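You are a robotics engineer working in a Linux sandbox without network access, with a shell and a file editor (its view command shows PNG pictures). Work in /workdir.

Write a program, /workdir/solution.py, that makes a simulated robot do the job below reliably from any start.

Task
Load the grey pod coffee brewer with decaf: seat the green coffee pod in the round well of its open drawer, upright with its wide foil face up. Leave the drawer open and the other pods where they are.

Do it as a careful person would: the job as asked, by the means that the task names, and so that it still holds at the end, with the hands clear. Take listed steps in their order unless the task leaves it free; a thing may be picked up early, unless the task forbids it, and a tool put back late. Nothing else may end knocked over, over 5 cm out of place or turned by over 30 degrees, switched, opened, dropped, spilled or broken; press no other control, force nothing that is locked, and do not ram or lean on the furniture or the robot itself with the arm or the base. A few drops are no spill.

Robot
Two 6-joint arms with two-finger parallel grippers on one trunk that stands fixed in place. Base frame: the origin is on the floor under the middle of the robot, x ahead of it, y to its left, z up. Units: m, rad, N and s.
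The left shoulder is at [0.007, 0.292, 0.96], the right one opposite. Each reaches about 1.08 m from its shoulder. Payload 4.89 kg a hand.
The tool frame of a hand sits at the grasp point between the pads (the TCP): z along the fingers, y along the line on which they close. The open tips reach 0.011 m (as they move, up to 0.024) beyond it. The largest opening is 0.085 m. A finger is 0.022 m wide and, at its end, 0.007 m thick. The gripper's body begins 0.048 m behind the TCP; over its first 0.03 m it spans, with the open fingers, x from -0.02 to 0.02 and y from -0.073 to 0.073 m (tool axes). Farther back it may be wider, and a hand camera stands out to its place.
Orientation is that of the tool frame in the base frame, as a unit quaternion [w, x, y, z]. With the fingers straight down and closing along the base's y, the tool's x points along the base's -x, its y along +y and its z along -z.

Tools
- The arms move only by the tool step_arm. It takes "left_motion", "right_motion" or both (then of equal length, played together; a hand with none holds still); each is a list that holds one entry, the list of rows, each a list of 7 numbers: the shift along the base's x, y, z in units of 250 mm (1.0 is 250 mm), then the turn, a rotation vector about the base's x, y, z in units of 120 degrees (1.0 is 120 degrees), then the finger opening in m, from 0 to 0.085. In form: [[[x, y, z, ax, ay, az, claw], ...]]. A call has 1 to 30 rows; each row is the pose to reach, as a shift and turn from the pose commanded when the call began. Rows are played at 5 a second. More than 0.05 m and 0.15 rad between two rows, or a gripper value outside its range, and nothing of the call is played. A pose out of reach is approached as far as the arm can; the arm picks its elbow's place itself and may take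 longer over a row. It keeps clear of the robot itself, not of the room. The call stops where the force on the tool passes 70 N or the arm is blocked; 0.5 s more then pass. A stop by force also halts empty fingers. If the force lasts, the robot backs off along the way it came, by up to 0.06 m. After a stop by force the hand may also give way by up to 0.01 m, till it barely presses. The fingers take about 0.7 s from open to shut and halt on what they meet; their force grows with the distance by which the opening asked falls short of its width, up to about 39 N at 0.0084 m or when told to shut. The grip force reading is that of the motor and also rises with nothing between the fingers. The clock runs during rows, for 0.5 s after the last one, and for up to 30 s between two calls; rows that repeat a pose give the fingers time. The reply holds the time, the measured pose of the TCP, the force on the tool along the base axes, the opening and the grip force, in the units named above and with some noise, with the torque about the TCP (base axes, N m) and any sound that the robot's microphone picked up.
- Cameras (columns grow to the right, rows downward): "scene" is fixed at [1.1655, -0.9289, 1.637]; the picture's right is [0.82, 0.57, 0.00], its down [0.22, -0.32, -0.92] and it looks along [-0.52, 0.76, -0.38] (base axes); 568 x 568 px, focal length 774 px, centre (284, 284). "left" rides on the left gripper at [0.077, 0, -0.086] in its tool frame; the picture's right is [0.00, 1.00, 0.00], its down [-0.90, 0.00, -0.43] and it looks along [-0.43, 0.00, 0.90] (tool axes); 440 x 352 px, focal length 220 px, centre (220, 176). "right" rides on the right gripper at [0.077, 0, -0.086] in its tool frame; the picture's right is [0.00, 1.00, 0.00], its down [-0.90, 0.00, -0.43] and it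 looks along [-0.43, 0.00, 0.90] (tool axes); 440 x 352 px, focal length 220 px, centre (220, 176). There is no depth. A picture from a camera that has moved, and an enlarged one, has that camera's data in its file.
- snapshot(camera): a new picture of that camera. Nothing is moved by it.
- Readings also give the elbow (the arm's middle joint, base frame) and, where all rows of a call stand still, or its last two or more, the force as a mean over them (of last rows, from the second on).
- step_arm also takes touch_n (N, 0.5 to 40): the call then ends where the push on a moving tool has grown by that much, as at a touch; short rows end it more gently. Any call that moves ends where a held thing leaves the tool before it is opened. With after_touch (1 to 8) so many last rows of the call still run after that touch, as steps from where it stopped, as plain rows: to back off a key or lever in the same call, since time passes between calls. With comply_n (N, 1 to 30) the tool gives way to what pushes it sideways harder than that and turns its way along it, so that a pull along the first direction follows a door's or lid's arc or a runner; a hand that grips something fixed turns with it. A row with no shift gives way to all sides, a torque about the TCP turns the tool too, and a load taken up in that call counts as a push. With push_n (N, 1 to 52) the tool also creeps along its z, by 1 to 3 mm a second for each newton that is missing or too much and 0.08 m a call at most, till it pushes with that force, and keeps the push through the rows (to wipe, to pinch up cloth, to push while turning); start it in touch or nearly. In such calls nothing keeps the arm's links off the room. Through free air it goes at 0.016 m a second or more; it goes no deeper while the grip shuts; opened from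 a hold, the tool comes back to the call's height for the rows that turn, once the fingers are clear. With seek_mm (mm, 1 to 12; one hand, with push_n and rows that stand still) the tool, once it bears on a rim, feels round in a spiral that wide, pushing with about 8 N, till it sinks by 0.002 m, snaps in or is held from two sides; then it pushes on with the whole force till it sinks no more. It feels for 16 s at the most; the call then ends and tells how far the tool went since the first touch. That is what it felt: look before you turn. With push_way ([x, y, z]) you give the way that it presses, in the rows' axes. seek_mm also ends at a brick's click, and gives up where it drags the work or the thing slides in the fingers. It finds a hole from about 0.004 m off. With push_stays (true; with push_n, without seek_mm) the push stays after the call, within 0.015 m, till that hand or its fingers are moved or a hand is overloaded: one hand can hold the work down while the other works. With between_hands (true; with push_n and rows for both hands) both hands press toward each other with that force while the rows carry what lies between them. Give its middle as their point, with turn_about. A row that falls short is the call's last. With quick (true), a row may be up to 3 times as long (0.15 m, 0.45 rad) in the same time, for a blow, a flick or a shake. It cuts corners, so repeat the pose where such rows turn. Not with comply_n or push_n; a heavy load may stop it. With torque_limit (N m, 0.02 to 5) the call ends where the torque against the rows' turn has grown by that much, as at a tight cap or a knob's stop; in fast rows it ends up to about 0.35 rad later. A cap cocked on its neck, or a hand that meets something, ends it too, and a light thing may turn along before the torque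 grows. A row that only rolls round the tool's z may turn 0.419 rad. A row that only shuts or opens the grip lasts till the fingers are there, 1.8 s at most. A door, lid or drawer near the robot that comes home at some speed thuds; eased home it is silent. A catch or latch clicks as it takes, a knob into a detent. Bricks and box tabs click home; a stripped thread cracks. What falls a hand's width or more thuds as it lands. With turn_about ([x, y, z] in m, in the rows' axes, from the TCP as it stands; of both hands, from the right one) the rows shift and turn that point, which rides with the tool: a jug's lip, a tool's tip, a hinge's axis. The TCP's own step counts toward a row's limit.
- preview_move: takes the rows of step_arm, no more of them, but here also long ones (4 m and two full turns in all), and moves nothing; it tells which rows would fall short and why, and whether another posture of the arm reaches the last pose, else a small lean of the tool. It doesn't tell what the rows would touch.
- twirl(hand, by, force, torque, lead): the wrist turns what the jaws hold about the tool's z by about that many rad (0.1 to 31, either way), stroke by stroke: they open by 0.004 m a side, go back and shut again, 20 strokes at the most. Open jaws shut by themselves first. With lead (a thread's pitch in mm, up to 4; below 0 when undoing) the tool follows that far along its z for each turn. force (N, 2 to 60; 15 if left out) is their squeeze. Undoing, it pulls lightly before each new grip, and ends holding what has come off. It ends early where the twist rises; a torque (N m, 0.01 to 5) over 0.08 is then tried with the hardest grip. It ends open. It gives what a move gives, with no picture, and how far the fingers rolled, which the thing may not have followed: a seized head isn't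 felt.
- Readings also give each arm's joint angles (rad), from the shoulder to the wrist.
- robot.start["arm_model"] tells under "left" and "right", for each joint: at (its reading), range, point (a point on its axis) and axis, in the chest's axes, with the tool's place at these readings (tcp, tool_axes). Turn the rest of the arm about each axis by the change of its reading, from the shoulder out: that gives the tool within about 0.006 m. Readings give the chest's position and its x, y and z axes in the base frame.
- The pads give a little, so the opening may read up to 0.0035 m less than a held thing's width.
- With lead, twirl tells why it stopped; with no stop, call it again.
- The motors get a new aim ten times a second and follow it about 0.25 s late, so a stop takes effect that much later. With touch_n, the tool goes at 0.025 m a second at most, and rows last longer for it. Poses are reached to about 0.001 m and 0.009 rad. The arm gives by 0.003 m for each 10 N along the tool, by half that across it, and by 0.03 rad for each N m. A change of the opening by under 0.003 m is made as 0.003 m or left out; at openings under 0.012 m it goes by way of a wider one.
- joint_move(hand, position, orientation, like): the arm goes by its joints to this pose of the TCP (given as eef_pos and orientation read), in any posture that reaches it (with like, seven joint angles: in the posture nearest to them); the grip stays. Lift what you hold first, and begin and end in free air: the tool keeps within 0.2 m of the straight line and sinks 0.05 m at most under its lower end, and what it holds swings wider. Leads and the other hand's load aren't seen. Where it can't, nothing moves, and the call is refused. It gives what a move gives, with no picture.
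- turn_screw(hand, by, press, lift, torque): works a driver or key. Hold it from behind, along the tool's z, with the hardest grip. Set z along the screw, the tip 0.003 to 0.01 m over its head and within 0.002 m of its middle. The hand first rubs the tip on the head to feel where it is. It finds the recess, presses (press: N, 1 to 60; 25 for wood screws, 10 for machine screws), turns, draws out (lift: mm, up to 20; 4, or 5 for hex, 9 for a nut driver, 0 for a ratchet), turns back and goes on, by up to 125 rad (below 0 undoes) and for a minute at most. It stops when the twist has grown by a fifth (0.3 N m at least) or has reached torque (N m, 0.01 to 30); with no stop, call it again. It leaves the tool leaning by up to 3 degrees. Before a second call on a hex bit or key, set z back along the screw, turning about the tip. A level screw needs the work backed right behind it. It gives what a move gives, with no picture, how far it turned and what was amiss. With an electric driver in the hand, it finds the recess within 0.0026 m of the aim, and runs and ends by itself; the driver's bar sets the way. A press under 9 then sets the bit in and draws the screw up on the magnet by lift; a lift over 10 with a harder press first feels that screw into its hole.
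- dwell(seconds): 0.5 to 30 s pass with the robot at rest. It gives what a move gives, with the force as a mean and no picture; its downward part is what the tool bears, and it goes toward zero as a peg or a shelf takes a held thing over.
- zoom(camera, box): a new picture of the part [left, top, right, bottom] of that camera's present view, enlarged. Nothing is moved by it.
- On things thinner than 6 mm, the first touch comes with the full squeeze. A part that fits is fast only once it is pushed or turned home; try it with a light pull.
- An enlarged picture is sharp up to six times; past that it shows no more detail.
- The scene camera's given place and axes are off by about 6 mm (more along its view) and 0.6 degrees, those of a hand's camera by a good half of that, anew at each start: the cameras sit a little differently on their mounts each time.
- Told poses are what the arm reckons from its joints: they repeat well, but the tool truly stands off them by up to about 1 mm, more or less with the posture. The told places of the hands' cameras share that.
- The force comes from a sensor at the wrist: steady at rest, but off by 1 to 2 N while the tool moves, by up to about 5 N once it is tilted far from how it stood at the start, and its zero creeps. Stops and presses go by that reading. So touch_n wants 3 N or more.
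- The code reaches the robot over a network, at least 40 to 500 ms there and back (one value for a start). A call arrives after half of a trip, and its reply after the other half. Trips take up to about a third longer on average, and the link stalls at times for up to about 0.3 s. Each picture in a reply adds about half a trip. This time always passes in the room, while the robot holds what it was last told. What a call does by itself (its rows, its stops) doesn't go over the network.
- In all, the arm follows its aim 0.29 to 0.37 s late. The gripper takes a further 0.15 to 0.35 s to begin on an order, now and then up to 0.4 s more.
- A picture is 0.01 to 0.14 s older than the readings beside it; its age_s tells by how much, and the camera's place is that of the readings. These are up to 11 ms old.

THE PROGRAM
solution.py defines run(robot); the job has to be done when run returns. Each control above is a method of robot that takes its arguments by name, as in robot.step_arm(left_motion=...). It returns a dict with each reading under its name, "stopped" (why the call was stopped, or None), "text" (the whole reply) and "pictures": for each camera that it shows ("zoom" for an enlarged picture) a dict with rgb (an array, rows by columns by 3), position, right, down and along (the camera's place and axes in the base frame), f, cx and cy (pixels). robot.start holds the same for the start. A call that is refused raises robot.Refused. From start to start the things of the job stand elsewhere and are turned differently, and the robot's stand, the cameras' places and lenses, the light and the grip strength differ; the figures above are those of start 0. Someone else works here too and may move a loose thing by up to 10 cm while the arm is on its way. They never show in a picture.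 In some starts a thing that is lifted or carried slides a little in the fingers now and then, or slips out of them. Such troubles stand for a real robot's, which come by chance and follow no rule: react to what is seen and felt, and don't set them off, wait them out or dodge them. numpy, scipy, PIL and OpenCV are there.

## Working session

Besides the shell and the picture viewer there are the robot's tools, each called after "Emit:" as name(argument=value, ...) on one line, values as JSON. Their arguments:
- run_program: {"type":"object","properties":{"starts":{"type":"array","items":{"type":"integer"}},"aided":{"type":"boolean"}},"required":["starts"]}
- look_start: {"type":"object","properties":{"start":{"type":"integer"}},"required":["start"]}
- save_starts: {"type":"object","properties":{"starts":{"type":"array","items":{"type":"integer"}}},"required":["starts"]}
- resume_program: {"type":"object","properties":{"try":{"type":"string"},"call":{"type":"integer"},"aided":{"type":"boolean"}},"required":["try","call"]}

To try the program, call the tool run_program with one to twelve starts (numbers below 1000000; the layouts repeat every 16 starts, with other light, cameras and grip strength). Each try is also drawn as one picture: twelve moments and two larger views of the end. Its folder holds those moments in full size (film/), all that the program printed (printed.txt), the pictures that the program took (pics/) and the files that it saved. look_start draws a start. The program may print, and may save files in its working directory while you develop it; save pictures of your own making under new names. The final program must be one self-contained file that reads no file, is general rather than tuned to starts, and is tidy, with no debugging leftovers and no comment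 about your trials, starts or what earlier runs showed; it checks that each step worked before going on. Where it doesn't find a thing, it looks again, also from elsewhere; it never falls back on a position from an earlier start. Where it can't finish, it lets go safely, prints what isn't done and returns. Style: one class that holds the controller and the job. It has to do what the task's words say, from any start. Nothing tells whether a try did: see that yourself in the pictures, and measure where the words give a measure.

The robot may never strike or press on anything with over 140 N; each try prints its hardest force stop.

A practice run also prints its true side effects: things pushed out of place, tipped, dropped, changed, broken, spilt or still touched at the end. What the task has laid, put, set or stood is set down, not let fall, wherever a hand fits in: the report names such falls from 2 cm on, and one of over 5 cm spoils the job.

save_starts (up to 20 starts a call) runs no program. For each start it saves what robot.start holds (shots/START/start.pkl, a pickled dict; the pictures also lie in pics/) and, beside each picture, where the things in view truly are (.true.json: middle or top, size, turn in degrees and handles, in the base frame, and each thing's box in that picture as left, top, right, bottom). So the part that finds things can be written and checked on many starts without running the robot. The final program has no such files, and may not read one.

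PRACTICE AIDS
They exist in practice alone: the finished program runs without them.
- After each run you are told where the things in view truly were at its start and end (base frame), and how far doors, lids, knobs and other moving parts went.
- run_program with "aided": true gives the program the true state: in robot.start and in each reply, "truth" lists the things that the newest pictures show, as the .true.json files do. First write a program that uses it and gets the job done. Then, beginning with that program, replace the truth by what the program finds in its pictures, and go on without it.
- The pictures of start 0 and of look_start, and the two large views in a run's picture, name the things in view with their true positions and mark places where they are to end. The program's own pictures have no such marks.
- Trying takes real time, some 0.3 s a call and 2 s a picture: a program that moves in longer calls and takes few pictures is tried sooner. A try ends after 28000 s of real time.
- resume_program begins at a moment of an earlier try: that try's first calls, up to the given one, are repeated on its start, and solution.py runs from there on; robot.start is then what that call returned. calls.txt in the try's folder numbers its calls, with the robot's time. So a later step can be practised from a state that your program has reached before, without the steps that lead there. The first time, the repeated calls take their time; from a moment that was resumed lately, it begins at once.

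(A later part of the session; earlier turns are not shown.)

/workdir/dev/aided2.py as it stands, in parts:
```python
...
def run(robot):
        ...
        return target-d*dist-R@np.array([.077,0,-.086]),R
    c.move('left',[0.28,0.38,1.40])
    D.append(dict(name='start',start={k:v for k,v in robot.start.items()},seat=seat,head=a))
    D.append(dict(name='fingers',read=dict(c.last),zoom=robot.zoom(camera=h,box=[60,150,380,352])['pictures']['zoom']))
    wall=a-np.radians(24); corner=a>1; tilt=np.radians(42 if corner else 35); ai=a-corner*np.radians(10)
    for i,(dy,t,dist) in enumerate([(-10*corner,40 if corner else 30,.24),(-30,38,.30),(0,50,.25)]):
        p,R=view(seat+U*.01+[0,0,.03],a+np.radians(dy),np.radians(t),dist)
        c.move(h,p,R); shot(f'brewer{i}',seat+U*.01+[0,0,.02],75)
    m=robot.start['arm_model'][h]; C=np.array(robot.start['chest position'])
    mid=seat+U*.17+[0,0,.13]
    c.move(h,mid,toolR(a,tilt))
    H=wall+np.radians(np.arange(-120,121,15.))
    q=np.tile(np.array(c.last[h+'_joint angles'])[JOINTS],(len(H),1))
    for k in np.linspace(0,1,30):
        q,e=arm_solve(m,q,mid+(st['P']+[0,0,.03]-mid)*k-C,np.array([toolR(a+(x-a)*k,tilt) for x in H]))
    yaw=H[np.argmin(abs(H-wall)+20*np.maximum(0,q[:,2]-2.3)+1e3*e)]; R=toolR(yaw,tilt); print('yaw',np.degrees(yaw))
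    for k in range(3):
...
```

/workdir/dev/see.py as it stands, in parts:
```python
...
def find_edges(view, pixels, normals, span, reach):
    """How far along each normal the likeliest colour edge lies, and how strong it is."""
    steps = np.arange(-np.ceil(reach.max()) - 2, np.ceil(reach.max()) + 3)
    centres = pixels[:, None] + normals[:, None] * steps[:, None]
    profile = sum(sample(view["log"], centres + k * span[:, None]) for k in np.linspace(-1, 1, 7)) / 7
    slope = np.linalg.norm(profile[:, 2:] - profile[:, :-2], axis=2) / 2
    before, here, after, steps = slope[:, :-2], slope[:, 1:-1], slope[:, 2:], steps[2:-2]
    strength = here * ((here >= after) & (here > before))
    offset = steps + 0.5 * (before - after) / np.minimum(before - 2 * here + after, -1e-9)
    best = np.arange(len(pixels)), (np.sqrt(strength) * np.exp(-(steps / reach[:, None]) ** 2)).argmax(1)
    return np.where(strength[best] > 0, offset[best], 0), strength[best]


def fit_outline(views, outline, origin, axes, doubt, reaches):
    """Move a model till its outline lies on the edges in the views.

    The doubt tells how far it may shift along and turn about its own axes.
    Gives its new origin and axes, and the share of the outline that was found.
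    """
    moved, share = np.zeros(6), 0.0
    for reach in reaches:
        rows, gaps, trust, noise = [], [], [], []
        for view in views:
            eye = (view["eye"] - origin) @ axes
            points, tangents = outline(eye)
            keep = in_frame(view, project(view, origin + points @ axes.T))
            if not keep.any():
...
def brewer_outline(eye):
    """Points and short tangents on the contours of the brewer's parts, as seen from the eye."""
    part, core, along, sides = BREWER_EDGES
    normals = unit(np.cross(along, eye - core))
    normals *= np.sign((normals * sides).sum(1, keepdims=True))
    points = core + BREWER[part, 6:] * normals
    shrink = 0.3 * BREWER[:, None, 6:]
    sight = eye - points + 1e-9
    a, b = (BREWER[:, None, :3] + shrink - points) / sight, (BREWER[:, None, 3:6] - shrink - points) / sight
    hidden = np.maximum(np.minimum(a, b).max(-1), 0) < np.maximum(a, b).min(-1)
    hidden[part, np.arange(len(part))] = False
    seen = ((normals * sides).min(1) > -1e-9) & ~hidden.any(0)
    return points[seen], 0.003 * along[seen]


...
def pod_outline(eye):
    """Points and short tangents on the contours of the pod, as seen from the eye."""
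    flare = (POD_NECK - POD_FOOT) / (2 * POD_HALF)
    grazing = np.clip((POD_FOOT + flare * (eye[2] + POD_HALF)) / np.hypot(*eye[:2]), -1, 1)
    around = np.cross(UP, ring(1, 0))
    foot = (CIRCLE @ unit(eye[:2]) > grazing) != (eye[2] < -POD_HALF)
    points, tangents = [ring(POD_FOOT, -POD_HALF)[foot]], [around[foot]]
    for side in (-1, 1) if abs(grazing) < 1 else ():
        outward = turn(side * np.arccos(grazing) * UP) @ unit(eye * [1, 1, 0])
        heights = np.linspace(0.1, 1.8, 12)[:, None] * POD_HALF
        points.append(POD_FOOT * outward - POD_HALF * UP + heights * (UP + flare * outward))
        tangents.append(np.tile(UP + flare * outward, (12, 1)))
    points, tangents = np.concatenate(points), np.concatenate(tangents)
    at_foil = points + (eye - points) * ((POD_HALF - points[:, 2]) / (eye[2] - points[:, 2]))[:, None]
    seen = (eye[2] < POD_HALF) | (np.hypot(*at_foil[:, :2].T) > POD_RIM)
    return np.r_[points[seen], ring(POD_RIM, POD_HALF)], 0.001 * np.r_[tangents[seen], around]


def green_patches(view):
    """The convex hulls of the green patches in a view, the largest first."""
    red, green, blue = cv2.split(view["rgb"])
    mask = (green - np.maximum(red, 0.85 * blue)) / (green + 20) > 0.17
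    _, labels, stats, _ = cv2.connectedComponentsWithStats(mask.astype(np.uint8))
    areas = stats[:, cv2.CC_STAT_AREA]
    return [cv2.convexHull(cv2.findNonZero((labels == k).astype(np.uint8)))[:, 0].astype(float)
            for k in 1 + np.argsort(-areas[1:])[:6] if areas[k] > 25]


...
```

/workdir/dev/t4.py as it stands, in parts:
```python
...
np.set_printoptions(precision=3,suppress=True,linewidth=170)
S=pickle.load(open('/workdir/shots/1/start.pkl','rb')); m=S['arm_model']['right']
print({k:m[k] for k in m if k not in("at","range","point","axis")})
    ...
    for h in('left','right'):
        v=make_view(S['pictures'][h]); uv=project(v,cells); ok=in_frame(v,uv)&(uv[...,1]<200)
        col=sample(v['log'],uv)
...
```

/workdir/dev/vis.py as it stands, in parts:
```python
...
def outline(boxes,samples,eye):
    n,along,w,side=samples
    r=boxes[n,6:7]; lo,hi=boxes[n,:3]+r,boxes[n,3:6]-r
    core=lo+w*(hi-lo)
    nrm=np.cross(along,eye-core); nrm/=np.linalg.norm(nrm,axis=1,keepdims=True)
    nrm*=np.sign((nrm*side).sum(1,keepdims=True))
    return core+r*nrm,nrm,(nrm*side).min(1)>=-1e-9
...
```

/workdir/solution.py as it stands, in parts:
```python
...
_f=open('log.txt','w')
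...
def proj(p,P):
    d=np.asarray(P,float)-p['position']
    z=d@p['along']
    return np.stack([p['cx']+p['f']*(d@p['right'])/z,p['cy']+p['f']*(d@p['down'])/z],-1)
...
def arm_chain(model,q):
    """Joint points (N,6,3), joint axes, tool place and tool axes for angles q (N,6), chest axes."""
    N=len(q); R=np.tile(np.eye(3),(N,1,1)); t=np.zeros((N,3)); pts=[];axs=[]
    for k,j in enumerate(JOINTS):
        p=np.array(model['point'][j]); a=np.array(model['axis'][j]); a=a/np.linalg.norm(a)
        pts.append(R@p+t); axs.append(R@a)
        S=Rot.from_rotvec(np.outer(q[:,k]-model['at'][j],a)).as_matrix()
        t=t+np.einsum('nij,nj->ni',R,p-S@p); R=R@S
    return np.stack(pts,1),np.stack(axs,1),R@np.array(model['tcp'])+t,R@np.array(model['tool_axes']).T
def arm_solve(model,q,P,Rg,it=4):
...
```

```bash
cd /workdir && cat > dev/main.py <<'E'
"""Seat the green coffee pod, foil up, in the open drawer of the brewer.

The brewer and the pod are found by fitting their outlines to the pictures. The
pod is taken by its rim with the hand leaning back, so that the wrist keeps
clear of what hangs over the brewer, and is lowered into the well till it
touches. Poses are 4 x 4 frames in the base frame; lengths are in metres.
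"""
import cv2
import numpy as np
from scipy import ndimage
from scipy.optimize import least_squares
from scipy.spatial.transform import Rotation

UP = np.array([0.0, 0.0, 1.0])
SIDES = {"left": 1, "right": -1}

# The brewer as rounded boxes (low corner, high corner, radius). Its origin is
# the middle of the well's floor, and x points the way that the drawer opens.
BREWER = np.array([
    [48, -35, -3.5, 56, 35, 48, 2.5],         # front plate of the drawer
    [-31, -33, -3, 48, 33, 23.5, 1],          # tray of the drawer
    [-304, -60, -18, -37.5, 60, 62.5, 4],     # head
    [-147, -60, -262, -25, 60, -225, 12],     # drip tray
    [-327, -59.5, -262, -143, 59.5, 0, 21],   # column
    [56, -26, 15, 82, 26, 27, 5],             # handle
    [-262, 60, -262, -158, 172, -50, 10],     # water tank
]) / 1000
PLATE, HEAD = BREWER[0], BREWER[2]
EDGE_SPACING = (0.006, 0.012, 0.016, 0.018, 0.03)  # for the parts that have clear edges

# The pod's origin is its middle, and z points to the foil.
POD_HALF, POD_FOOT, POD_NECK, POD_RIM = 0.0205, 0.017, 0.021, 0.023
UPRIGHT, LYING, OVERTURNED = np.radians([0, 82, 180])  # its axis at rest, from straight up

CAMERA = np.array([0.077, 0.0, -0.086])               # in the tool's axes
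SIGHT = np.array([-np.sin(0.24), 0.0, np.cos(0.24)])  # a line of sight that clears the fingers
JOINTS = [0, 1, 3, 4, 5, 6]
OPEN, SQUEEZE = 0.066, 0.0055
TRAVEL, CARRY, CREEP = 0.035, 0.02, 0.008             # per row
SEAT_LEANS = np.radians([35, 42, 48])
HEADINGS = np.radians(np.arange(-180, 180, 15))
CIRCLE = np.array([[np.cos(a), np.sin(a)] for a in np.linspace(0, 2 * np.pi, 48, endpoint=False)])
MAP_CORNER, MAP_CELL, MAP_SHAPE = np.array([0.1, -0.9]), 0.005, (220, 360)


# Geometry

def unit(v):
    return v / np.linalg.norm(v, axis=-1, keepdims=True)


def grid(*steps):
    return np.stack(np.meshgrid(*steps, indexing="ij"), -1).reshape(-1, len(steps))


def heading_of(v):
    return np.arctan2(v[..., 1], v[..., 0])


def turn(vectors):
    vectors = np.asarray(vectors, float)
    return Rotation.from_rotvec(vectors.reshape(-1, 3)).as_matrix().reshape(*vectors.shape, 3)


def turn_between(a, b):
    """The rotation vectors that take the axes of the frames a to those of b."""
    change = b[..., :3, :3] @ np.swapaxes(a[..., :3, :3], -1, -2)
    return Rotation.from_matrix(change.reshape(-1, 3, 3)).as_rotvec().reshape(change.shape[:-1])


def apart(a, b):
    """The distance and the angle between frames."""
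    return (np.linalg.norm(b[..., :3, 3] - a[..., :3, 3], axis=-1),
            np.linalg.norm(turn_between(a, b), axis=-1))


def leaning(heading, angle):
    """Axes whose z leans from straight up by the angle, toward the heading."""
    return turn(np.multiply.outer(heading, UP)) @ turn(np.multiply.outer(angle, [0, 1, 0]))


def tool_axes(heading, tilt):
    """Axes of a hand whose fingers lean from straight down toward the heading."""
    return leaning(heading, np.pi - tilt)


def frame(origin, axes):
    frames = np.zeros(np.broadcast_shapes(np.shape(origin)[:-1], axes.shape[:-2]) + (4, 4))
    frames[..., :3, :3], frames[..., :3, 3], frames[..., 3, 3] = axes, origin, 1
    return frames


def shifted(frames, shift):
    return frame(frames[..., :3, 3] + shift, frames[..., :3, :3])


def backed(frames, distance):
    return shifted(frames, -distance * frames[..., :3, 2])


def to_world(frames, points):
    return points @ np.swapaxes(frames[..., :3, :3], -1, -2) + frames[..., None, :3, 3]


def to_local(pose, points):
    return (points - pose[:3, 3]) @ pose[:3, :3]


def between(a, b, count, long_way=False):
    """So many even steps from the frames a to the frames b, the last of them b."""
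    spin = turn_between(a, b)
    if long_way:
        spin = spin - 2 * np.pi * unit(spin + 1e-9 * UP)
    shares = np.arange(1, count + 1) / count
    return frame(a[..., :3, 3] + np.multiply.outer(shares, b[..., :3, 3] - a[..., :3, 3]),
                 turn(np.multiply.outer(shares, spin)) @ a[..., :3, :3])


def ring(radius, height):
    return np.c_[radius * CIRCLE, np.full(len(CIRCLE), height)]


# Pictures

def make_view(picture, mount):
    axes = np.array([picture["right"], picture["down"], picture["along"]], float).T
    smooth = cv2.GaussianBlur(picture["rgb"].astype(np.float32), (0, 0), 0.9)
    return dict(rgb=smooth, log=np.log(smooth + 25), axes=axes, f=picture["f"],
                eye=picture["position"] + axes @ mount,
                middle=np.array([picture["cx"], picture["cy"]]) - 0.5,
                size=np.array(smooth.shape[1::-1]))


def depth(view, points):
    return np.maximum((points - view["eye"]) @ view["axes"][:, 2], 1e-3)


def project(view, points):
    across = (points - view["eye"]) @ view["axes"][:, :2]
    return view["middle"] + view["f"] * across / depth(view, points)[..., None]


def in_frame(view, pixels):
    return ((pixels > 3) & (pixels < view["size"] - 3)).all(-1)


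def sample(image, pixels):
    """The image's values at pixels that come as rows by columns by 2."""
    return cv2.remap(image, pixels.astype(np.float32), None, cv2.INTER_LINEAR,
                     borderMode=cv2.BORDER_REPLICATE)


def mount_error(view, tool, opening):
    """How far a hand's camera sits off its told place, from the light sides of the pads."""
    x, y0, y1, z0, z1 = 0.011, 0.0012, 0.0067, -0.0265, 0.0085
    rim = [(y, z, way, 0) for z in np.linspace(z0 + 0.002, z1 - 0.004, 8)
           for y, way in ((y0, 1), (y1, -1))]
    rim += [(y, z, 0, way) for y in np.linspace(y0 + 0.0015, y1 - 0.0015, 4)
            for z, way in ((z0, 1), (z1, -1))]
    points = np.array([[x, s * (opening / 2 + y), z] for y, z, _, _ in rim for s in (-1, 1)])
    inward = np.array([[0, s * dy, dz] for _, _, dy, dz in rim for s in (-1, 1)])
    grey, best = view["log"].mean(2), np.zeros(3)
    for step, count, gap in ((0.001, 13, 0.0009), (0.0002, 7, 0.0005)):
        tries = best + step * grid(*[np.arange(-count, count + 1)] * 3)
        tools = shifted(tool, -tries @ view["axes"].T)
        inner, outer = (sample(grey, project(view, to_world(tools, points + g * inward)))
                        for g in (gap, -gap))
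        score = np.tanh((inner - outer) / 0.5).mean(1)
        best = tries[score.argmax()]
    return best if score.max() > 0.3 else np.zeros(3)


def find_edges(view, pixels, normals, span, reach):
    """How far along each normal the likeliest colour edge lies, and how strong it is."""
    steps = np.arange(-np.ceil(reach.max()) - 2, np.ceil(reach.max()) + 3)
    lines = pixels[:, None] + normals[:, None] * steps[:, None]
    profile = sum(sample(view["log"], lines + k * span[:, None]) for k in np.linspace(-1, 1, 5)) / 5
    slope = np.linalg.norm(profile[:, 2:] - profile[:, :-2], axis=2) / 2
    before, here, after, steps = slope[:, :-2], slope[:, 1:-1], slope[:, 2:], steps[2:-2]
    strength = here * ((here >= after) & (here > before))
    offset = steps + 0.5 * (before - after) / np.minimum(before - 2 * here + after, -1e-9)
    likely = np.sqrt(strength) * np.exp(-(steps / reach[:, None]) ** 2)
    best = np.arange(len(pixels)), likely.argmax(1)
    return np.where(strength[best] > 0, offset[best], 0), strength[best]


def match_outline(view, outline, pose, reach):
    """Per point of an outline: how it moves with the pose, its gap to an edge, trust and noise."""
    eye = to_local(pose, view["eye"])
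    points, tangents = outline(eye)
    seen = in_frame(view, project(view, to_world(pose, points)))
    if not seen.any():
        return np.zeros((0, 9))
    points, tangents = points[seen], tangents[seen]
    normals = unit(np.cross(tangents, eye - points))
    pixels = project(view, to_world(pose, points))
    span = project(view, to_world(pose, points + tangents)) - pixels
    across = normals @ pose[:3, :3].T @ view["axes"][:, :2]
    scale = view["f"] / depth(view, to_world(pose, points)) / np.linalg.norm(across, axis=1)
    offset, strength = find_edges(view, pixels, unit(across), span, np.minimum(reach * scale + 1, 30))
    return np.c_[normals, np.cross(points, normals), offset / scale,
                 np.clip((strength - 0.008) / 0.03, 0, 1), np.maximum(reach / 3, 0.7 / scale)]


def fit_outline(views, outline, pose, doubt, reaches):
    """Move a model till its outline lies on the edges in the views.

    The doubt tells how far it may shift along and turn about its own axes.
    Gives the share of the outline that was found, and the new pose.
    """
    moved, prior = np.zeros(6), np.asarray(doubt) ** -2.0
    for reach in reaches:
        matches = np.concatenate([match_outline(view, outline, pose, reach) for view in views])
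        if len(matches) < 30:
            return 0.0, pose
        rows, (gaps, trust, noise), step = matches[:, :6], matches[:, 6:].T, np.zeros(6)
        for _ in range(6):
            found = trust / (1 + ((gaps - rows @ step) / noise) ** 2)
            weighted = rows.T * found / (2 * noise) ** 2
            step = np.linalg.solve(weighted @ rows + np.diag(prior), weighted @ gaps - prior * moved)
        pose, moved = pose @ frame(step[:3], turn(step[3:])), moved + step
    return found.mean(), pose


def best_first(fits):
    return sorted(fits, key=lambda fit: -fit[0])


# The brewer and the counter

def brewer_edges():
    """Points along the brewer's edges: the part, the point, its tangent and its outward sides."""
    found = []
    for part, (box, spacing) in enumerate(zip(BREWER, EDGE_SPACING)):
        middle, half = (box[:3] + box[3:6]) / 2, (box[3:6] - box[:3]) / 2 - box[6]
        for k, along in enumerate(np.eye(3)):
            count = int(2 * half[k] / spacing + 0.3)
            for t, a, b in grid(np.arange(count) + 0.5, [-1, 1], [-1, 1]):
                sides = np.roll([0, a, b], k)
                point = middle + half * (sides + along * (2 * t / count - 1))
                found.append([part, *point, *along, *sides])
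    found = np.array(found)
    return found[:, 0].astype(int), found[:, 1:4], found[:, 4:7], found[:, 7:]


BREWER_EDGES = brewer_edges()


def brewer_outline(eye):
    """Points and short tangents on the contours of the brewer's parts, as seen from the eye."""
    part, core, along, sides = BREWER_EDGES
    normals = unit(np.cross(along, eye - core))
    normals *= np.sign((normals * sides).sum(1, keepdims=True))
    contour = (normals * sides).min(1) > -1e-9
    part, points, along = part[contour], (core + BREWER[part, 6:] * normals)[contour], along[contour]
    inset, sight = 0.3 * BREWER[:, None, 6:], eye - points + 1e-9
    a = (BREWER[:, None, :3] + inset - points) / sight
    b = (BREWER[:, None, 3:6] - inset - points) / sight
    hidden = np.maximum(np.minimum(a, b).max(-1), 0) < np.maximum(a, b).min(-1)
    hidden[part, np.arange(len(part))] = False
    return points[~hidden.any(0)], 0.003 * along[~hidden.any(0)]


def brewer_distance(brewer, points):
    local = to_local(brewer, points)[..., None, :]
    past = np.maximum(BREWER[:, :3] - local, local - BREWER[:, 3:6]) + BREWER[:, 6:]
    return (np.linalg.norm(np.maximum(past, 0), axis=-1) - BREWER[:, 6]).min(-1)


def light_spots(views):
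    """The places within reach that look lightest and greyest in all of the views."""
    steps = np.arange(0.35, 1.05, 0.01), np.arange(-0.7, 0.7, 0.01), np.arange(0.95, 1.45, 0.01)
    points, score = grid(*steps).reshape(*map(len, steps), 3), 0
    for view in views:
        pale = 2 * view["log"].min(2) - view["log"].max(2)
        pale = cv2.GaussianBlur(pale, (0, 0), 7) - 0.5 * cv2.GaussianBlur(pale, (0, 0), 25)
        pixels = project(view, points.reshape(-1, len(steps[2]), 3))
        score = score + np.where(in_frame(view, pixels), sample(pale, pixels), -np.inf)
    score = score.reshape(points.shape[:3])
    peaks = (score == ndimage.maximum_filter(score, 5)) & np.isfinite(score)
    return points[peaks][np.argsort(-score[peaks])[:10]]


def find_brewer(views):
    """Try each light spot as the drawer's front plate; gives the best fit."""
    fits = [(0.0, frame(spot, leaning(heading_of(-spot) + angle, 0))
             @ frame(-(PLATE[:3] + PLATE[3:6]) / 2, np.eye(3)))
            for spot in light_spots(views) for angle in np.radians(np.arange(-84, 85, 14))]
    doubt = [0.015] * 3 + [1e-5, 1e-5, 0.15]
    for keep, reaches in ((20, (0.015, 0.012)), (5, (0.012, 0.008, 0.008, 0.005)), (1, (0.005, 0.003, 0.003))):
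        fits = best_first(fit_outline(views, brewer_outline, pose, doubt, reaches) for _, pose in fits)[:keep]
    return fits[0] if fits else (0.0, None)


def map_counter(views, height, middle):
    """Each cell's distance from all that isn't bare counter, and the heading of the room's lines.

    The counter's colour is taken from around the given middle. The green pod counts as bare.
    """
    cells = grid(*map(np.arange, MAP_SHAPE)).reshape(*MAP_SHAPE, 2) * MAP_CELL + MAP_CORNER
    near = np.linalg.norm(cells - middle[:2], axis=2) < 0.2
    bare, lines = np.zeros(MAP_SHAPE, bool), 0j
    for view in views:
        pixels = project(view, np.dstack([cells, np.full(MAP_SHAPE, height)]))
        seen = in_frame(view, pixels) & (pixels[..., 1] < 0.57 * view["size"][1])  # not the fingers
        if not (seen & near).any():
            continue
        colour = sample(view["log"], pixels)
        change = colour - np.median(colour[seen & near], axis=0)
        plain = (abs(change.mean(2)) < 0.3) & (change.std(2) < 0.05)
        green = ndimage.binary_dilation(is_green(sample(view["rgb"], pixels)), iterations=2)
        bare |= seen & (plain | green)
        grey = cv2.GaussianBlur(colour.mean(2), (0, 0), 1.5)
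        slope = cv2.Scharr(grey, -1, 0, 1) + 1j * cv2.Scharr(grey, -1, 1, 0)
        lines += (np.exp(4j * np.angle(slope)) * np.minimum(abs(slope), 1))[seen].sum()
    return ndimage.distance_transform_edt(bare) * MAP_CELL, np.angle(lines) / 4


# The pod

def pod_outline(eye):
    """Points and short tangents on the contours of the pod, as seen from the eye."""
    flare = (POD_NECK - POD_FOOT) / (2 * POD_HALF)
    grazing = np.clip((POD_FOOT + flare * (eye[2] + POD_HALF)) / np.hypot(*eye[:2]), -1, 1)
    around = np.cross(UP, ring(1, 0))
    foot = (CIRCLE @ unit(eye[:2]) > grazing) != (eye[2] < -POD_HALF)
    points, tangents = ring(POD_FOOT, -POD_HALF)[foot], around[foot]
    for side in (-1, 1) if abs(grazing) < 1 else ():
        outward = turn(side * np.arccos(grazing) * UP) @ unit(eye * [1, 1, 0])
        flank = np.tile(UP + flare * outward, (12, 1))
        heights = np.linspace(0.1, 1.8, 12)[:, None] * POD_HALF
        points = np.r_[points, POD_FOOT * outward - POD_HALF * UP + heights * flank]
        tangents = np.r_[tangents, flank]
    at_foil = points + (eye - points) * (POD_HALF - points[:, 2:]) / (eye[2] - points[:, 2:])
    seen = (eye[2] < POD_HALF) | (np.hypot(*at_foil[:, :2].T) > POD_RIM)
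    return np.r_[points[seen], ring(POD_RIM, POD_HALF)], 0.001 * np.r_[tangents[seen], around]


POD_HULL = np.r_[ring(POD_FOOT, -POD_HALF), ring(POD_RIM, POD_HALF)]


def is_green(rgb):
    red, green, blue = cv2.split(rgb)
    return (green - np.maximum(red, 0.85 * blue)) / (green + 20) > 0.17


def green_patches(view):
    """The convex hulls of the green patches in a view, the largest first."""
    _, labels, stats, _ = cv2.connectedComponentsWithStats(is_green(view["rgb"]).astype(np.uint8))
    areas = stats[:, cv2.CC_STAT_AREA]
    return [cv2.convexHull(cv2.findNonZero((labels == k).astype(np.uint8)))[:, 0].astype(float)
            for k in 1 + np.argsort(-areas[1:])[:6] if areas[k] > 25]


def patch_at(view, centre):
    """The largest green patch that may be a pod at about this place, or None."""
    reach = 0.05 * view["f"] / depth(view, centre)
    return next((hull for hull in green_patches(view)
                 if np.linalg.norm(hull.mean(0) - project(view, centre)) < reach), None)


def fit_patches(views, hulls, pose, doubt):
    """How well the pod can be made to cover these green patches, and its pose then.

    Glare and fingers hide parts of it, so green that is missing counts less than green outside.
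    """
    def misfit(x, noise):
        points = to_world(pose @ frame(x[:3], turn(x[3:])), POD_HULL)
        past = np.concatenate([((hull @ CIRCLE.T).max(0) - (project(view, points) @ CIRCLE.T).max(0))
                               * depth(view, pose[:3, 3]) / view["f"] for view, hull in zip(views, hulls)])
        return np.r_[np.sqrt(np.log1p((past / noise) ** 2)) * np.where(past < 0, -0.5, 1), x / doubt]

    x = np.zeros(6)
    for noise in (0.004, 0.001):
        fit = least_squares(misfit, x, x_scale=[0.001] * 3 + [0.05] * 3, args=(noise,), max_nfev=15)
        x = fit.x
    return -fit.cost, pose @ frame(x[:3], turn(x[3:]))


def fit_pod(views, guesses, shift, lean):
    """The pod's pose, within about this shift and lean of one of the guesses, or None."""
    hulls = [patch_at(view, guesses[0][:3, 3]) for view in views]
    if any(hull is None for hull in hulls):
        return None
    doubt = np.array([shift] * 3 + [lean, lean, 1e-3])
    rough = best_first(fit_patches(views, hulls, guess, doubt) for guess in guesses)[:3]
    nearer = unit(views[-1]["eye"] - guesses[0][:3, 3])  # glare makes a patch look small, so far
    starts = guesses[:1] + [shifted(pose, k * nearer) for _, pose in rough for k in (0, 0.004, 0.008)]
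    reaches = (0.003, 0.003, 0.002, 0.0015, 0.001, 0.001)
    share, pose = best_first(fit_outline(views, pod_outline, start, doubt, reaches) for start in starts)[0]
    return pose if share > 0.5 else None


def at_rest(pod, heading):
    """The pod's frame with its y level, and its axis as it stands or lies if it's near to that."""
    axis = pod[:3, 2]
    lean = np.arccos(np.clip(axis[2], -1, 1))
    lean = next((rest for rest in (UPRIGHT, LYING, OVERTURNED) if abs(lean - rest) < 0.2), lean)
    return frame(pod[:3, 3], leaning(heading if lean in (UPRIGHT, OVERTURNED) else heading_of(axis), lean))


def pod_grasps():
    """Ways to hold the pod: the hand in its frame, the width held, the lean and a penalty."""
    rim, body, across = POD_HALF * UP, -0.008 * UP, turn(np.pi / 2 * UP)
    leans = np.r_[SEAT_LEANS, np.radians([62, 82, 100, 115, 130])]
    kinds = [(rim, sign * lean, np.eye(3), 0.009, 0.045, 0.0) for lean in leans for sign in (1, -1)]
    kinds += [(body, lean, np.eye(3), 0.009, 0.039, 1.0) for lean in np.radians([-128, 128, -135, 135])]
    kinds += [(0 * UP, lean, across, back, 0.041, 80 * back)
              for lean in (np.pi / 2, -np.pi / 2) for back in (0.014, 0.027)]
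    frames = [backed(frame(aim, tool_axes(HEADINGS, lean) @ roll), back) for aim, lean, roll, back, _, _ in kinds]
    figures = [(width, lean, penalty) for _, lean, _, _, width, penalty in kinds]
    return (np.concatenate(frames), *np.repeat(figures, len(HEADINGS), axis=0).T)


# The arm

def hand_spheres(opening):
    """The hand and wrist as spheres (x, y, z, radius) in the tool's axes."""
    tip, pad = 0.024 - 0.013 * (opening / 0.085) ** 2.6, opening / 2 + 0.0035
    side = [(x, pad, tip - z, 0.004) for x in (-0.0075, 0.0075) for z in (0.004, 0.018, 0.033)]
    side += [(0, pad + 0.008, tip - 0.045, 0.013), (0, 0.03 + 0.27 * opening, -0.063, 0.021),
             (0, 0.018, -0.068, 0.023), (0.05, 0.008, -0.096, 0.019), (0.078, 0.008, -0.096, 0.019)]
    middle = [(-0.036, 0, -0.1, 0.024)] + [(0, 0, -z, 0.044) for z in (0.11, 0.15, 0.19, 0.23, 0.27)]
    return np.r_[side, np.multiply(side, [1, -1, 1, 1]), middle]


def arm_chain(model, chest, angles):
    """The points and axes of the joints, and the tool's frame, at these joint angles."""
    link, points, axes = np.broadcast_to(chest, angles.shape[:-1] + (4, 4)), [], []
    for k, joint in enumerate(JOINTS):
        point, axis = np.array(model["point"][joint]), unit(np.array(model["axis"][joint]))
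        points.append(link[..., :3, :3] @ point + link[..., :3, 3])
        axes.append(link[..., :3, :3] @ axis)
        spin = turn(np.multiply.outer(angles[..., k] - model["at"][joint], axis))
        link = link @ frame(point - spin @ point, spin)
    return np.stack(points, -2), np.stack(axes, -2), link @ frame(model["tcp"], np.array(model["tool_axes"]).T)


def arm_follow(model, chest, angles, routes):
    """The joint angles along routes (steps by routes by 4 by 4), starting from these angles."""
    angles, found = np.tile(angles, (routes.shape[1], 1)), []
    for goals in routes:
        for _ in range(3):
            points, axes, tools = arm_chain(model, chest, angles)
            error = np.c_[goals[:, :3, 3] - tools[:, :3, 3], 0.3 * turn_between(tools, goals)]
            effect = np.concatenate([np.cross(axes, tools[:, None, :3, 3] - points), 0.3 * axes], 2)
            step = np.linalg.solve(effect @ effect.transpose(0, 2, 1) + 1e-5 * np.eye(6), effect @ error[..., None])
            angles = angles + np.clip(step[..., 0], -0.4, 0.4)
        found.append(angles)
    return np.array(found)


class PodLoader:
    """Moves the arms, and loads the brewer with them."""

    def __init__(self, robot):
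        self.robot = robot
        self.state = robot.start
        self.models = robot.start["arm_model"]
        self.chest = frame(robot.start["chest position"], np.array(robot.start["chest axes"]).T)
        self.hand = "right"
        self.opening = OPEN
        self.mounts = {"scene": np.zeros(3)}
        self.brewer = None   # its frame
        self.counter = None  # its height
        self.inward = None   # the level direction toward the wall behind the brewer
        self.free = None     # map of the free room on the counter
        self.pod = None      # where the green pod was last seen
        self.grip = None     # its frame in the tool's axes while it's held
        self.failed = []     # poses that the hand didn't get to

    # Reading and moving

    def tool(self, hand=None):
        hand = hand or self.hand
        w, x, y, z = self.state[f"{hand}_orientation"]
        return frame(self.state[f"{hand}_eef_pos"], Rotation.from_quat([x, y, z, w]).as_matrix())

    def look(self, camera=None):
        camera = camera or self.hand
        return make_view(self.robot.snapshot(camera=camera)["pictures"][camera], self.mounts[camera])

    def holding(self):
        return self.grip is not None and self.state[f"{self.hand}_width"] > self.opening + 0.0015

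    def step(self, rows, hand, **options):
        """Play rows of shifts and turns; tells whether they ran without a stop."""
        motion = [[*map(float, row), float(self.opening)] for row in rows]
        try:
            self.state = self.robot.step_arm(**{f"{hand}_motion": [motion]}, **options)
        except self.robot.Refused as refusal:
            print(f"A move was refused: {refusal}")
            return False
        return not self.state["stopped"]

    def set_fingers(self, opening):
        self.opening = opening
        self.step(np.zeros((2, 6)), self.hand)

    def move(self, stops, pace, hand=None, **options):
        """Go straight from pose to pose; tells whether the hand got to the last one."""
        hand = hand or self.hand
        poses = self.tool(hand)[None]
        for stop in stops:
            distance, angle = apart(poses[-1], stop)
            if distance > 0.001 or angle > 0.005:
                poses = np.r_[poses, between(poses[-1], stop, int(max(distance, angle / 3.4) / pace) + 1)]
        for k in range(1, len(poses), 25):
            here, part = self.tool(hand), poses[k:k + 25]
            rows = np.c_[(part[:, :3, 3] - here[:3, 3]) / 0.25, turn_between(here, part) / np.radians(120)]
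            if not self.step(rows, hand, **options):
                return False
            distance, angle = apart(self.tool(hand), part[-1])
            if distance > 0.006 or angle > 0.04:
                self.failed.append(stops[-1])
                return False
        return True

    # Planning

    def follow(self, routes):
        angles = np.array(self.state[f"{self.hand}_joint angles"])[JOINTS]
        return arm_follow(self.models[self.hand], self.chest, angles, routes)

    def behind_drawer(self, points):
        """How far points lie nearer to the wall than the front of the brewer's head."""
        return (points - to_world(self.brewer, np.array([HEAD[3], 0, 0]))) @ self.inward

    def free_around(self, points):
        cells = np.clip((points[..., :2] - MAP_CORNER) / MAP_CELL + 0.5, 0, np.subtract(MAP_SHAPE, 1)).astype(int)
        return self.free[cells[..., 0], cells[..., 1]]

    def judge(self, poses, angles, spheres, floor):
        """The strain of standing so (infinite if the arm can't), and the least room left."""
        model = self.models[self.hand]
        joints, _, tools = arm_chain(model, self.chest, angles)
        forearm = [joints[..., 2, :] + k * (joints[..., 3, :] - joints[..., 2, :]) for k in (0, 0.3, 0.6, 0.85, 1)]
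        links = np.stack([*forearm, joints[..., 4, :], joints[..., 5, :]], -2)
        points = np.concatenate([to_world(poses, spheres[:, :3]), links], -2)
        radii = np.r_[spheres[:, 3], np.full(links.shape[-2], 0.06)]
        height, behind = points[..., 2] - self.counter, self.behind_drawer(points)
        overhead = np.maximum(-behind, self.brewer[2, 3] + HEAD[5] + 0.015 - points[..., 2])
        mast = np.linalg.norm(points[..., :2] - self.chest[:2, 3], axis=-1) - 0.07
        room = np.minimum.reduce([height - floor, brewer_distance(self.brewer, points), overhead, mast]) - radii

        crowding = np.maximum(radii + 0.01 - self.free_around(points), 0) * (height - radii < 0.05)
        elbow, (low, high) = angles[..., 2], np.array(model["range"])[JOINTS].T
        strain = (60 * crowding.max(-1) + 30 * np.maximum(behind + radii, 0).max(-1)
                  + 3 * np.maximum(0.7 - elbow, 0) + 8 * np.maximum(elbow - 2.2, 0))
        reached = (apart(tools, poses)[0] < 0.002) & (elbow > 0.36)
        reached &= ((angles > low + 0.05) & (angles < high - 0.05)).all(-1)
        return np.where(reached, strain, np.inf), room.min(-1)

    def costs(self, stops, spheres, floor=0.0, margin=0.002):
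        """For each choice of poses in turn (stops by choices by 4 by 4), how bad it is to go there."""
        angles = self.follow(np.r_[between(self.tool(), stops[0], 10), stops])[10:]
        angles[..., 5] = (angles[..., 5] + np.pi) % (2 * np.pi) - np.pi
        strain, room = self.judge(np.array(stops), angles, spheres, floor)
        cost = np.where(room > margin, strain, np.inf).max(0)
        for pose, stop in ((pose, stop) for pose in self.failed for stop in stops):
            distance, angle = apart(pose, stop)
            cost = cost + 2 * ((distance < 0.05) & (angle < 0.3))
        return cost

    def route_to(self, goal):
        """The stops of the easiest clear way to a pose, or None."""
        here, spheres = self.tool(), hand_spheres(self.opening)
        if self.holding():
            spheres = np.r_[spheres, [[*self.grip[:3, 3], POD_RIM + 0.003]]]
        open_air = to_world(self.brewer, np.array([0.22, 0, 0.1]))[0]
        ends = [np.array([end, shifted(end, 0.1 * UP), backed(end, 0.1), frame(open_air, end[:3, :3])])
                for end in (here, goal)]
        first, last = np.repeat(ends[0], 4, axis=0), np.tile(ends[1], (4, 1, 1))
        halfway = np.concatenate([between(first, last, 2, long_way)[0] for long_way in (False, True)])
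        stops = np.array(np.broadcast_arrays(here, np.r_[first, first], halfway, np.r_[last, last], goal))
        poses = np.concatenate([stops[:1]] + [between(a, b, 8) for a, b in zip(stops, stops[1:])])
        strain, room = self.judge(poses, self.follow(poses), spheres, 2 * POD_HALF)
        distance, angle = apart(stops[:-1], stops[1:])
        cost = distance.sum(0) + 0.15 * angle.sum(0) + 0.1 * strain[1:].mean(0)
        cost += 40 * np.maximum(0.025 - room, 0).mean(0)
        cost[room.min(0) < min(0.004, room[0, 0] - 0.001)] = np.inf
        return stops[1:, cost.argmin()] if np.isfinite(cost.min()) else None

    def go(self, goals, costs=(0,)):
        """Go to the cheapest goal that has a clear way; gives its index, or None on failure."""
        for k in np.argsort(costs)[:8]:
            route = self.route_to(goals[k]) if np.isfinite(costs[k]) else None
            if route is not None:
                return k if self.move(route, CARRY if self.holding() else TRAVEL) else None
        return None

    def view_of(self, target, tilt, distance, earlier=()):
        """A picture of the target from about this tilt and from elsewhere than before, or None."""
        headings, tilts = grid(heading_of(self.inward) + HEADINGS, np.radians([10, 25, 40, 50])).T
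        axes = tool_axes(headings, tilts)
        sight = axes @ SIGHT
        poses = frame(target - distance * sight - axes @ CAMERA, axes)
        line = target - np.linspace(0.05, distance, 12)[:, None, None] * sight
        cost = self.costs([poses], hand_spheres(self.opening), 2 * POD_HALF, 0.015)
        cost += 2 * abs(tilts - tilt) + 0.3 * apart(self.tool(), poses)[1] - 0.5 * sight @ self.inward
        cost += 150 * np.maximum(0.03 - brewer_distance(self.brewer, line).min(0), 0)
        for view in earlier:
            cost += 3 * (sight @ unit(target - view["eye"]) > np.cos(0.35))
        return None if self.go(poses, cost) is None else self.look()

    def placings(self, grip, spot, headings, tilts, rest):
        """Poses of the hand that put the pod down on a spot so that it rests so, and their costs."""
        axes = tool_axes(*grid(headings, tilts).T)
        pods = frame(0 * UP, axes) @ grip
        askew = abs(np.arccos(np.clip(pods[:, 2, 2], -1, 1)) - rest)
        foot = pods[:, :3, 3].copy()
        foot[:, 2] = to_world(pods, POD_HULL)[..., 2].min(1)
        if askew.min() > 0.25:
            return frame(spot, axes[:1]), np.array([np.inf])
        poses, askew = frame(spot - foot, axes)[askew <= 0.25], askew[askew <= 0.25]
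        stops = [shifted(poses, height * UP) for height in (0.065, 0.008)]
        return poses, self.costs(stops, hand_spheres(2 * POD_RIM)) + 12 * askew

    def seat_poses(self, grip):
        """Poses of the hand that stand the pod in the well, and their costs."""
        headings = heading_of(-self.brewer[:3, 0]) + np.radians(np.arange(-15, 16, 5))
        poses, cost = self.placings(grip, self.brewer[:3, 3], headings, np.radians(np.arange(26, 53)), UPRIGHT)
        return poses, cost + 3 * abs(poses[:, :3, 1] @ self.brewer[:3, 0])

    def seat_costs(self):
        """For each lean of the hand on the pod's rim, how hard it is to seat it so."""
        holds = backed(frame(POD_HALF * UP, tool_axes(0, SEAT_LEANS)), 0.009)
        return np.array([self.seat_poses(np.linalg.inv(hold))[1].min() for hold in holds])

    # Finding

    def glimpse(self, views):
        """Roughly where the pod is, from a green patch of its size in the well or on the counter."""
        for view in views:
            for hull in green_patches(view):
                ray = view["axes"] @ np.r_[((hull.min(0) + hull.max(0)) / 2 - view["middle"]) / view["f"], 1]
                for floor, reach in ((self.brewer[2, 3], 0.05), (self.counter, 0.9)):
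                    distance = (floor + POD_HALF - view["eye"][2]) / min(ray[2], -1e-3)
                    centre = view["eye"] + distance * ray
                    size = np.ptp(hull @ CIRCLE.T, axis=0).mean() * distance / view["f"]
                    if 0.025 < size < 0.075 and np.linalg.norm(centre - self.brewer[:3, 3]) < reach:
                        return centre
        return None

    def survey(self):
        """Find the brewer and map the counter, choose the hand and put the other one aside."""
        pictures, views = self.robot.start["pictures"], []
        for hand in SIDES:
            told = make_view(pictures[hand], np.zeros(3))
            self.mounts[hand] = mount_error(told, self.tool(hand), self.state[f"{hand}_width"])
            views.append(make_view(pictures[hand], self.mounts[hand]))
        height = min(self.tool(hand)[2, 3] for hand in SIDES)
        self.opening = 0.085
        for heading, tilt, spread in ((0, 0.6, 0.2), (0.4, 0.7, 0.17), (-0.4, 0.7, 0.17), (0, 0.45, 0.28)):
            for hand, side in SIDES.items():
                self.move([frame([0.36, side * spread, height], tool_axes(heading, tilt))], TRAVEL, hand)
                views.append(self.look(hand))
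            share, self.brewer = find_brewer(views[-2:])
            if share > 0.5:
                break
        else:
            raise RuntimeError("the brewer was not found")
        seat, out = self.brewer[:3, 3], self.brewer[:3, 0]
        self.counter = seat[2] + BREWER[:, 2].min()
        self.free, lines = map_counter(views, self.counter, seat + 0.15 * out)
        walls = leaning(lines + np.arange(4) * np.pi / 2, 0)[:, :, 0]
        self.inward = walls[(walls @ out).argmin()]

        centre = self.glimpse(views[::-1] + [self.look("scene")])
        self.pod = frame(seat + 0.2 * out - (seat[2] - self.counter) * UP if centre is None else centre, np.eye(3))
        for self.hand in sorted(SIDES, key=lambda hand: SIDES[hand] * (seat[1] - self.pod[1, 3])):
            if np.isfinite(self.seat_costs().min()):
                break
        else:
            raise RuntimeError("the drawer is out of reach")
        idle = next(hand for hand in SIDES if hand != self.hand)
        self.move([frame([0.28, 0.38 * SIDES[idle], height], tool_axes(0, 0))], TRAVEL, idle)
        self.opening = OPEN

    def measure_pod(self, centre):
        """The pod's pose, from two close pictures that agree, or None."""
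        views = []
        for tilt in (0.15, 0.7):
            view = self.view_of(centre, tilt, 0.25, views)
            centre = None if view is None else self.glimpse([view])
            if centre is None:
                return None
            views.append(view)
        if np.linalg.norm(centre - self.brewer[:3, 3]) < 0.05:
            pod = fit_pod(views, [shifted(self.brewer, POD_HALF * UP)], 0.005, 0.1)
            if pod is not None and self.in_seat(pod):
                return pod
        rests = [(0, UPRIGHT), (0, OVERTURNED)] + [(heading, LYING) for heading in HEADINGS[::4]]
        return fit_pod(views, [frame(centre, leaning(*rest)) for rest in rests], 0.03, 0.5)

    def find_pod(self):
        """Look for the pod from here, then from over the counter on all sides, and measure it."""
        around = to_world(self.brewer, np.c_[[0.2, 0.15, 0.1, 0.3, 0.0], [0, 0.3, -0.2, 0.5, 0.2], [0] * 5])
        around[:, 2] = self.counter
        for target in [None, None, self.pod[:3, 3], *around, self.brewer[:3, 3]]:
            view = self.look() if target is None else self.view_of(target, 0.3, 0.4)
            centre = self.glimpse(([] if view is None else [view]) + [self.look("scene")])
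            pod = None if centre is None else self.measure_pod(centre)
            if pod is not None:
                self.pod = at_rest(pod, heading_of(self.inward))
                return
        raise RuntimeError("the green pod was not found")

    def in_seat(self, pod):
        offset = to_local(self.brewer, pod[:3, 3]) - POD_HALF * UP
        return abs(offset[:2]).max() < 0.011 and abs(offset[2]) < 0.006 and pod[2, 2] > np.cos(0.25)

    def check_grip(self, view):
        """See how the pod sits in the fingers now; tells whether it was seen there."""
        pod = fit_pod([view], [self.tool() @ self.grip], 0.006, 0.15)
        if pod is not None:
            self.pod, self.grip = pod, np.linalg.inv(self.tool()) @ pod
        return pod is not None

    # The job

    def let_go(self):
        self.set_fingers(OPEN)
        self.grip = None
        self.move([backed(self.tool(), 0.07)], CARRY)

    def pick_up(self):
        """Take the pod, if possible in a way that lets it be seated; back off if it moves."""
        holds, widths, leans, penalties = pod_grasps()
        grasps = self.pod @ holds
        cost = self.costs([backed(grasps, 0.09), backed(grasps, 0.04), grasps], hand_spheres(OPEN))
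        cost = np.maximum(cost, self.costs([grasps, shifted(grasps, 0.06 * UP)], hand_spheres(widths.max())))
        onward = np.full(len(holds), 6.0)
        for lean, seating in zip(SEAT_LEANS, self.seat_costs()):
            onward[leans == lean] = min(seating + 3 * (lean - SEAT_LEANS[0]), 5.0)
        cost += onward + penalties + 0.2 * apart(self.tool(), grasps)[1] - grasps[:, :3, 2] @ self.inward
        k = self.go(backed(grasps, 0.09), cost)
        if k is None:
            print("The hand found no way to the pod.")
            return
        for ahead, leeway in ((0.045, 0.012), (0.0, 0.005), (None, 0.004)):
            pod = fit_pod([self.look()], [self.pod], 0.008, 0.02)
            if pod is None or apart(pod, self.pod)[0] > leeway:
                print("The pod is not where it was.")
                return self.let_go()
            self.pod = shifted(self.pod, pod[:3, 3] - self.pod[:3, 3])
            if ahead is not None and not self.move([backed(self.pod @ holds[k], ahead)], CREEP, touch_n=6):
                print("The hand was stopped on its way to the pod.")
                self.failed.append(grasps[k])
                return self.let_go()
        self.grip = np.linalg.inv(self.tool()) @ self.pod
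        self.set_fingers(widths[k] - SQUEEZE)
        gripped = self.holding() and self.check_grip(self.look())
        if not gripped or np.linalg.norm((self.grip @ holds[k])[:3, 3]) > 0.007:
            print("The pod is not well between the fingers.")
            return self.let_go()
        self.move([shifted(self.tool(), 0.06 * UP)], CARRY / 2)

    def lower(self, pose):
        """Lower the pod to this pose of the hand, till it touches; tells whether it is down."""
        self.move([shifted(pose, -0.005 * UP)], CREEP, touch_n=4)
        return self.holding() and self.tool()[2, 3] < pose[2, 3] + 0.005

    def seat_pod(self):
        """Carry the pod to the drawer and stand it in the well; tells whether it was let go there."""
        self.check_grip(self.look())
        poses, cost = self.seat_poses(self.grip)
        if not np.isfinite(cost.min()):
            return False
        front = shifted(poses[cost.argmin()], 0.17 * self.brewer[:3, 0] + 0.08 * UP)
        for stop in (shifted(front, (self.tool()[2, 3] - front[2, 3]) * UP), front):
            self.go([stop])
            if not self.holding():
                return False
        for height in (0.065, 0.03, None):
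            view = self.look()
            self.check_grip(view)
            if height != 0.065:
                share, brewer = fit_outline([view], brewer_outline, self.brewer, [0.004] * 3 + [1e-5, 1e-5, 0.02],
                                            (0.005, 0.004, 0.003, 0.002, 0.0015, 0.001))
                self.brewer = brewer if share > 0.35 else self.brewer
            poses, cost = self.seat_poses(self.grip)
            if not np.isfinite(cost.min()):
                return False
            pose = poses[(cost + 3 * apart(self.tool(), poses)[1]).argmin()]
            if height is not None and not self.move([shifted(pose, height * UP)], CARRY if height > 0.05 else CREEP):
                return False
        down = self.lower(pose)
        if down:
            self.check_grip(self.look())
        if not (down and self.in_seat(self.tool() @ self.grip)):
            if self.holding():
                self.move([shifted(self.tool(), 0.065 * UP)], CREEP)
            return False
        self.let_go()
        return True

    def put_aside(self):
        """Put the pod down on open counter: upright, or else lying so that it can be taken well."""
        self.check_grip(self.look())
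        spots = to_world(self.brewer, grid(np.arange(0.1, 0.35, 0.02), np.arange(-0.2, 0.4, 0.02), [0]))
        spots[:, 2] = self.counter
        handy = np.linalg.norm(to_local(self.brewer, spots)[:, :2] - [0.17, 0.1], axis=1)
        spot = spots[(np.minimum(self.free_around(spots), 0.15) - 0.3 * handy).argmax()]
        tilts = np.radians(np.arange(-56, 57, 4))
        for rest in (UPRIGHT, LYING):
            poses, cost = self.placings(self.grip, spot, HEADINGS, tilts, rest)
            cost += 0.3 * apart(self.tool(), poses)[1] + 2 * np.maximum((poses @ self.grip)[:, :3, 2] @ self.inward, -0.3)
            k = self.go(shifted(poses, 0.06 * UP), cost)
            if k is not None and self.lower(poses[k]):
                self.pod = self.tool() @ self.grip
                return self.let_go()
            if not self.holding():
                return

    def load(self):
        self.survey()
        for _ in range(10):
            self.find_pod()
            if self.in_seat(self.pod):
                print("The green pod stands in the well, foil up.")
                return
            self.pick_up()
            for carry in (self.seat_pod, self.seat_pod, self.put_aside, self.put_aside):
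                if self.holding():
                    carry()
            if self.holding():
                raise RuntimeError("no place was found to put the pod")
            if self.grip is not None:
                print("The pod slipped out of the fingers.")
                self.pod = frame([*self.tool()[:2, 3], self.counter], np.eye(3))
                self.let_go()
                self.state = self.robot.dwell(seconds=1.0)
        raise RuntimeError("it did not get into the well")


def run(robot):
    loader = PodLoader(robot)
    try:
        loader.load()
    except RuntimeError as trouble:
        print(f"The green pod is not seated: {trouble}.")
E
cat > dev/tail.py <<'E'


import time as _time, builtins as _b
_log = open('log.txt', 'w')
np.set_printoptions(precision=3, suppress=True, linewidth=200)
_L = []
def dbg(*a):
    _b.print(f"[{_L[0].state['t']:.1f} cpu {_time.process_time():.1f}]" if _L else '', *a, file=_log, flush=True)
def print(*a):
    _b.print(*a); dbg('PRINT', *a)
def _pose(p):
    if p is None: return 'None'
    z = p[:3, 2]
    return f"{p[:3,3]} z:(hd {np.degrees(heading_of(z)):.0f} pol {np.degrees(np.arccos(np.clip(z[2],-1,1))):.0f}) xz {p[2,0]:.2f}"
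def _truth(r):
    for t in r.get('truth', []):
        if t['name'] == 'coffee pod' and t['yaw'] != 180.0: return f"TRUE {t['centre']} tilt {t['tilt']}"
    return ''
def _wrap():
    g = globals(); P = PodLoader
    fo, fp, fb = g['fit_outline'], g['fit_pod'], g['find_brewer']; shares = []
    def fit_outline(v, o, p, d, r):
        s = fo(v, o, p, d, r); shares.append(s[0])
        if o is brewer_outline and len(v) == 1: dbg('  brewer refit', round(s[0], 2), s[1][:3, 3], round(np.degrees(heading_of(-s[1][:3, 0])), 1))
        return s
    def fit_pod(v, gs, s, l):
        shares.clear(); p = fp(v, gs, s, l); dbg('  fit_pod', len(v), _pose(p), np.round(max(shares or [0]), 2), _L[1]); return p
    def find_brewer(v):
        s = fb(v); dbg('brewer', round(s[0], 2), s[1][:3, 3], round(np.degrees(heading_of(-s[1][:3, 0])), 1)); return s
    g.update(fit_outline=fit_outline, fit_pod=fit_pod, find_brewer=find_brewer)
    st, ini, rt = P.step, P.__init__, P.route_to
    def init(s, robot): ini(s, robot); _L[:] = [s, '', 0]
    def step(s, rows, hand, **o):
        ok = st(s, rows, hand, **o); r = s.state
        extra = [l for l in r['text'].split('\n') if not l.startswith(('left_', 'right_', 'chest', 't:', 'right joints', 'left joints'))]
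        dbg('  step', hand[0], len(rows), _pose(s.tool(hand)), 'w', r[hand + '_width'], 'q', np.round(np.array(r[hand + '_joint angles'])[JOINTS], 1), ' '.join(extra)[:160]); return ok
    def look(s, camera=None):
        camera = camera or s.hand; r = s.robot.snapshot(camera=camera); _L[2] += 1; _L[1] = f"pic {_L[2]} " + _truth(r)
        return make_view(r['pictures'][camera], s.mounts[camera])
    def route_to(s, goal):
        r = rt(s, goal)
        if r is None: dbg('  no route', _pose(goal))
        return r
    P.__init__, P.step, P.look, P.route_to = init, step, look, route_to
    for n in ('find_pod', 'pick_up', 'seat_pod', 'put_aside', 'let_go', 'measure_pod'):
        def w(s, *a, _f=getattr(P, n), _n=n):
            dbg(_n, *a, *((s.hand, s.inward, s.counter) if _n == 'find_pod' else ())); return _f(s, *a)
        setattr(P, n, w)
_wrap()
E
cat dev/main.py dev/tail.py > solution.py && cd /tmp && python3 -c "
import sys; sys.path.insert(0,'/workdir'); import solution; print(len(solution.pod_grasps()[0]))"
```

```text
576
```

Emit:
run_program(starts=[1], aided=true)

```text
start 1: the program ran to its end; ended at 215 s after 140 calls; force stops 0; side effects: none; picture: runs/010_start1/film.png
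truly, at the start (base frame, m): coffee pod middle [0.47, -0.201, 0.94], turned 60.0 degrees; pod seat top [0.635, 0.066, 1.182], turned -66.0 degrees; pod drawer middle [0.616, 0.058, 1.194], slid to 0.085 (shut 0.0, open 0.085); wine glass middle [0.722, 0.05, 1.373], turned 180.0 degrees; large cup button middle [0.674, 0.153, 1.203], slid to -0.0 (shut 0.0, open 0.004); wine glass middle [0.715, -0.06, 1.373], turned 180.0 degrees; small cup button middle [0.706, 0.167, 1.203], slid to -0.0 (shut 0.0, open 0.004); wine glass middle [0.725, -0.17, 1.373], turned 180.0 degrees; drinking glass middle [0.715, -0.24, 1.56], turned 180.0 degrees; stoneware mug middle [0.76, -0.004, 1.546], turned -30.0 degrees; drinking glass middle [0.725, -0.125, 1.56], turned 180.0 degrees; stoneware mug middle [0.763, 0.183, 1.546], turned -80.0 degrees; drinking glass middle [0.715, -0.36, 1.56], turned 180.0 degrees
truly, at the end (base frame, m): coffee pod middle [0.636, 0.066, 1.202], turned -5.0 degrees; pod seat top [0.635, 0.066, 1.182], turned -66.0 degrees; pod drawer middle [0.616, 0.058, 1.194], slid to 0.085 (shut 0.0, open 0.085); wine glass middle [0.722, 0.05, 1.373], turned 180.0 degrees; large cup button middle [0.674, 0.153, 1.203], slid to -0.0 (shut 0.0, open 0.004); small cup button middle [0.706, 0.167, 1.203], slid to -0.0 (shut 0.0, open 0.004); wine glass middle [0.715, -0.06, 1.373], turned 180.0 degrees; wine glass middle [0.82, 0.05, 1.373], turned 180.0 degrees; stoneware mug middle [0.763, 0.183, 1.546], turned -80.0 degrees; stoneware mug middle [0.76, -0.004, 1.546], turned -30.0 degrees; wine glass middle [0.725, -0.17, 1.373], turned 180.0 degrees; pod coffee brewer middle [0.819, 0.087, 1.082], turned -66.0 degrees; drinking glass middle [0.725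, -0.125, 1.56], turned 180.0 degrees; brewer water tank middle [0.874, 0.047, 1.033], turned -66.0 degrees
truly, parts that move: pod drawer slides from 0 (shut) to 85 (open) mm: 85 at the start, 85 to 85 on the way, 85 at the end; large cup button slides from 0 (shut) to 4 (open) mm: -0 at the start, -0 to -0 on the way, -0 at the end; small cup button slides from 0 (shut) to 4 (open) mm: -0 at the start, -0 to -0 on the way, -0 at the end
The pod slipped out of the fingers.
The pod slipped out of the fingers.
The pod slipped out of the fingers.
The pod slipped out of the fingers.
The green pod stands in the well, foil up.
```

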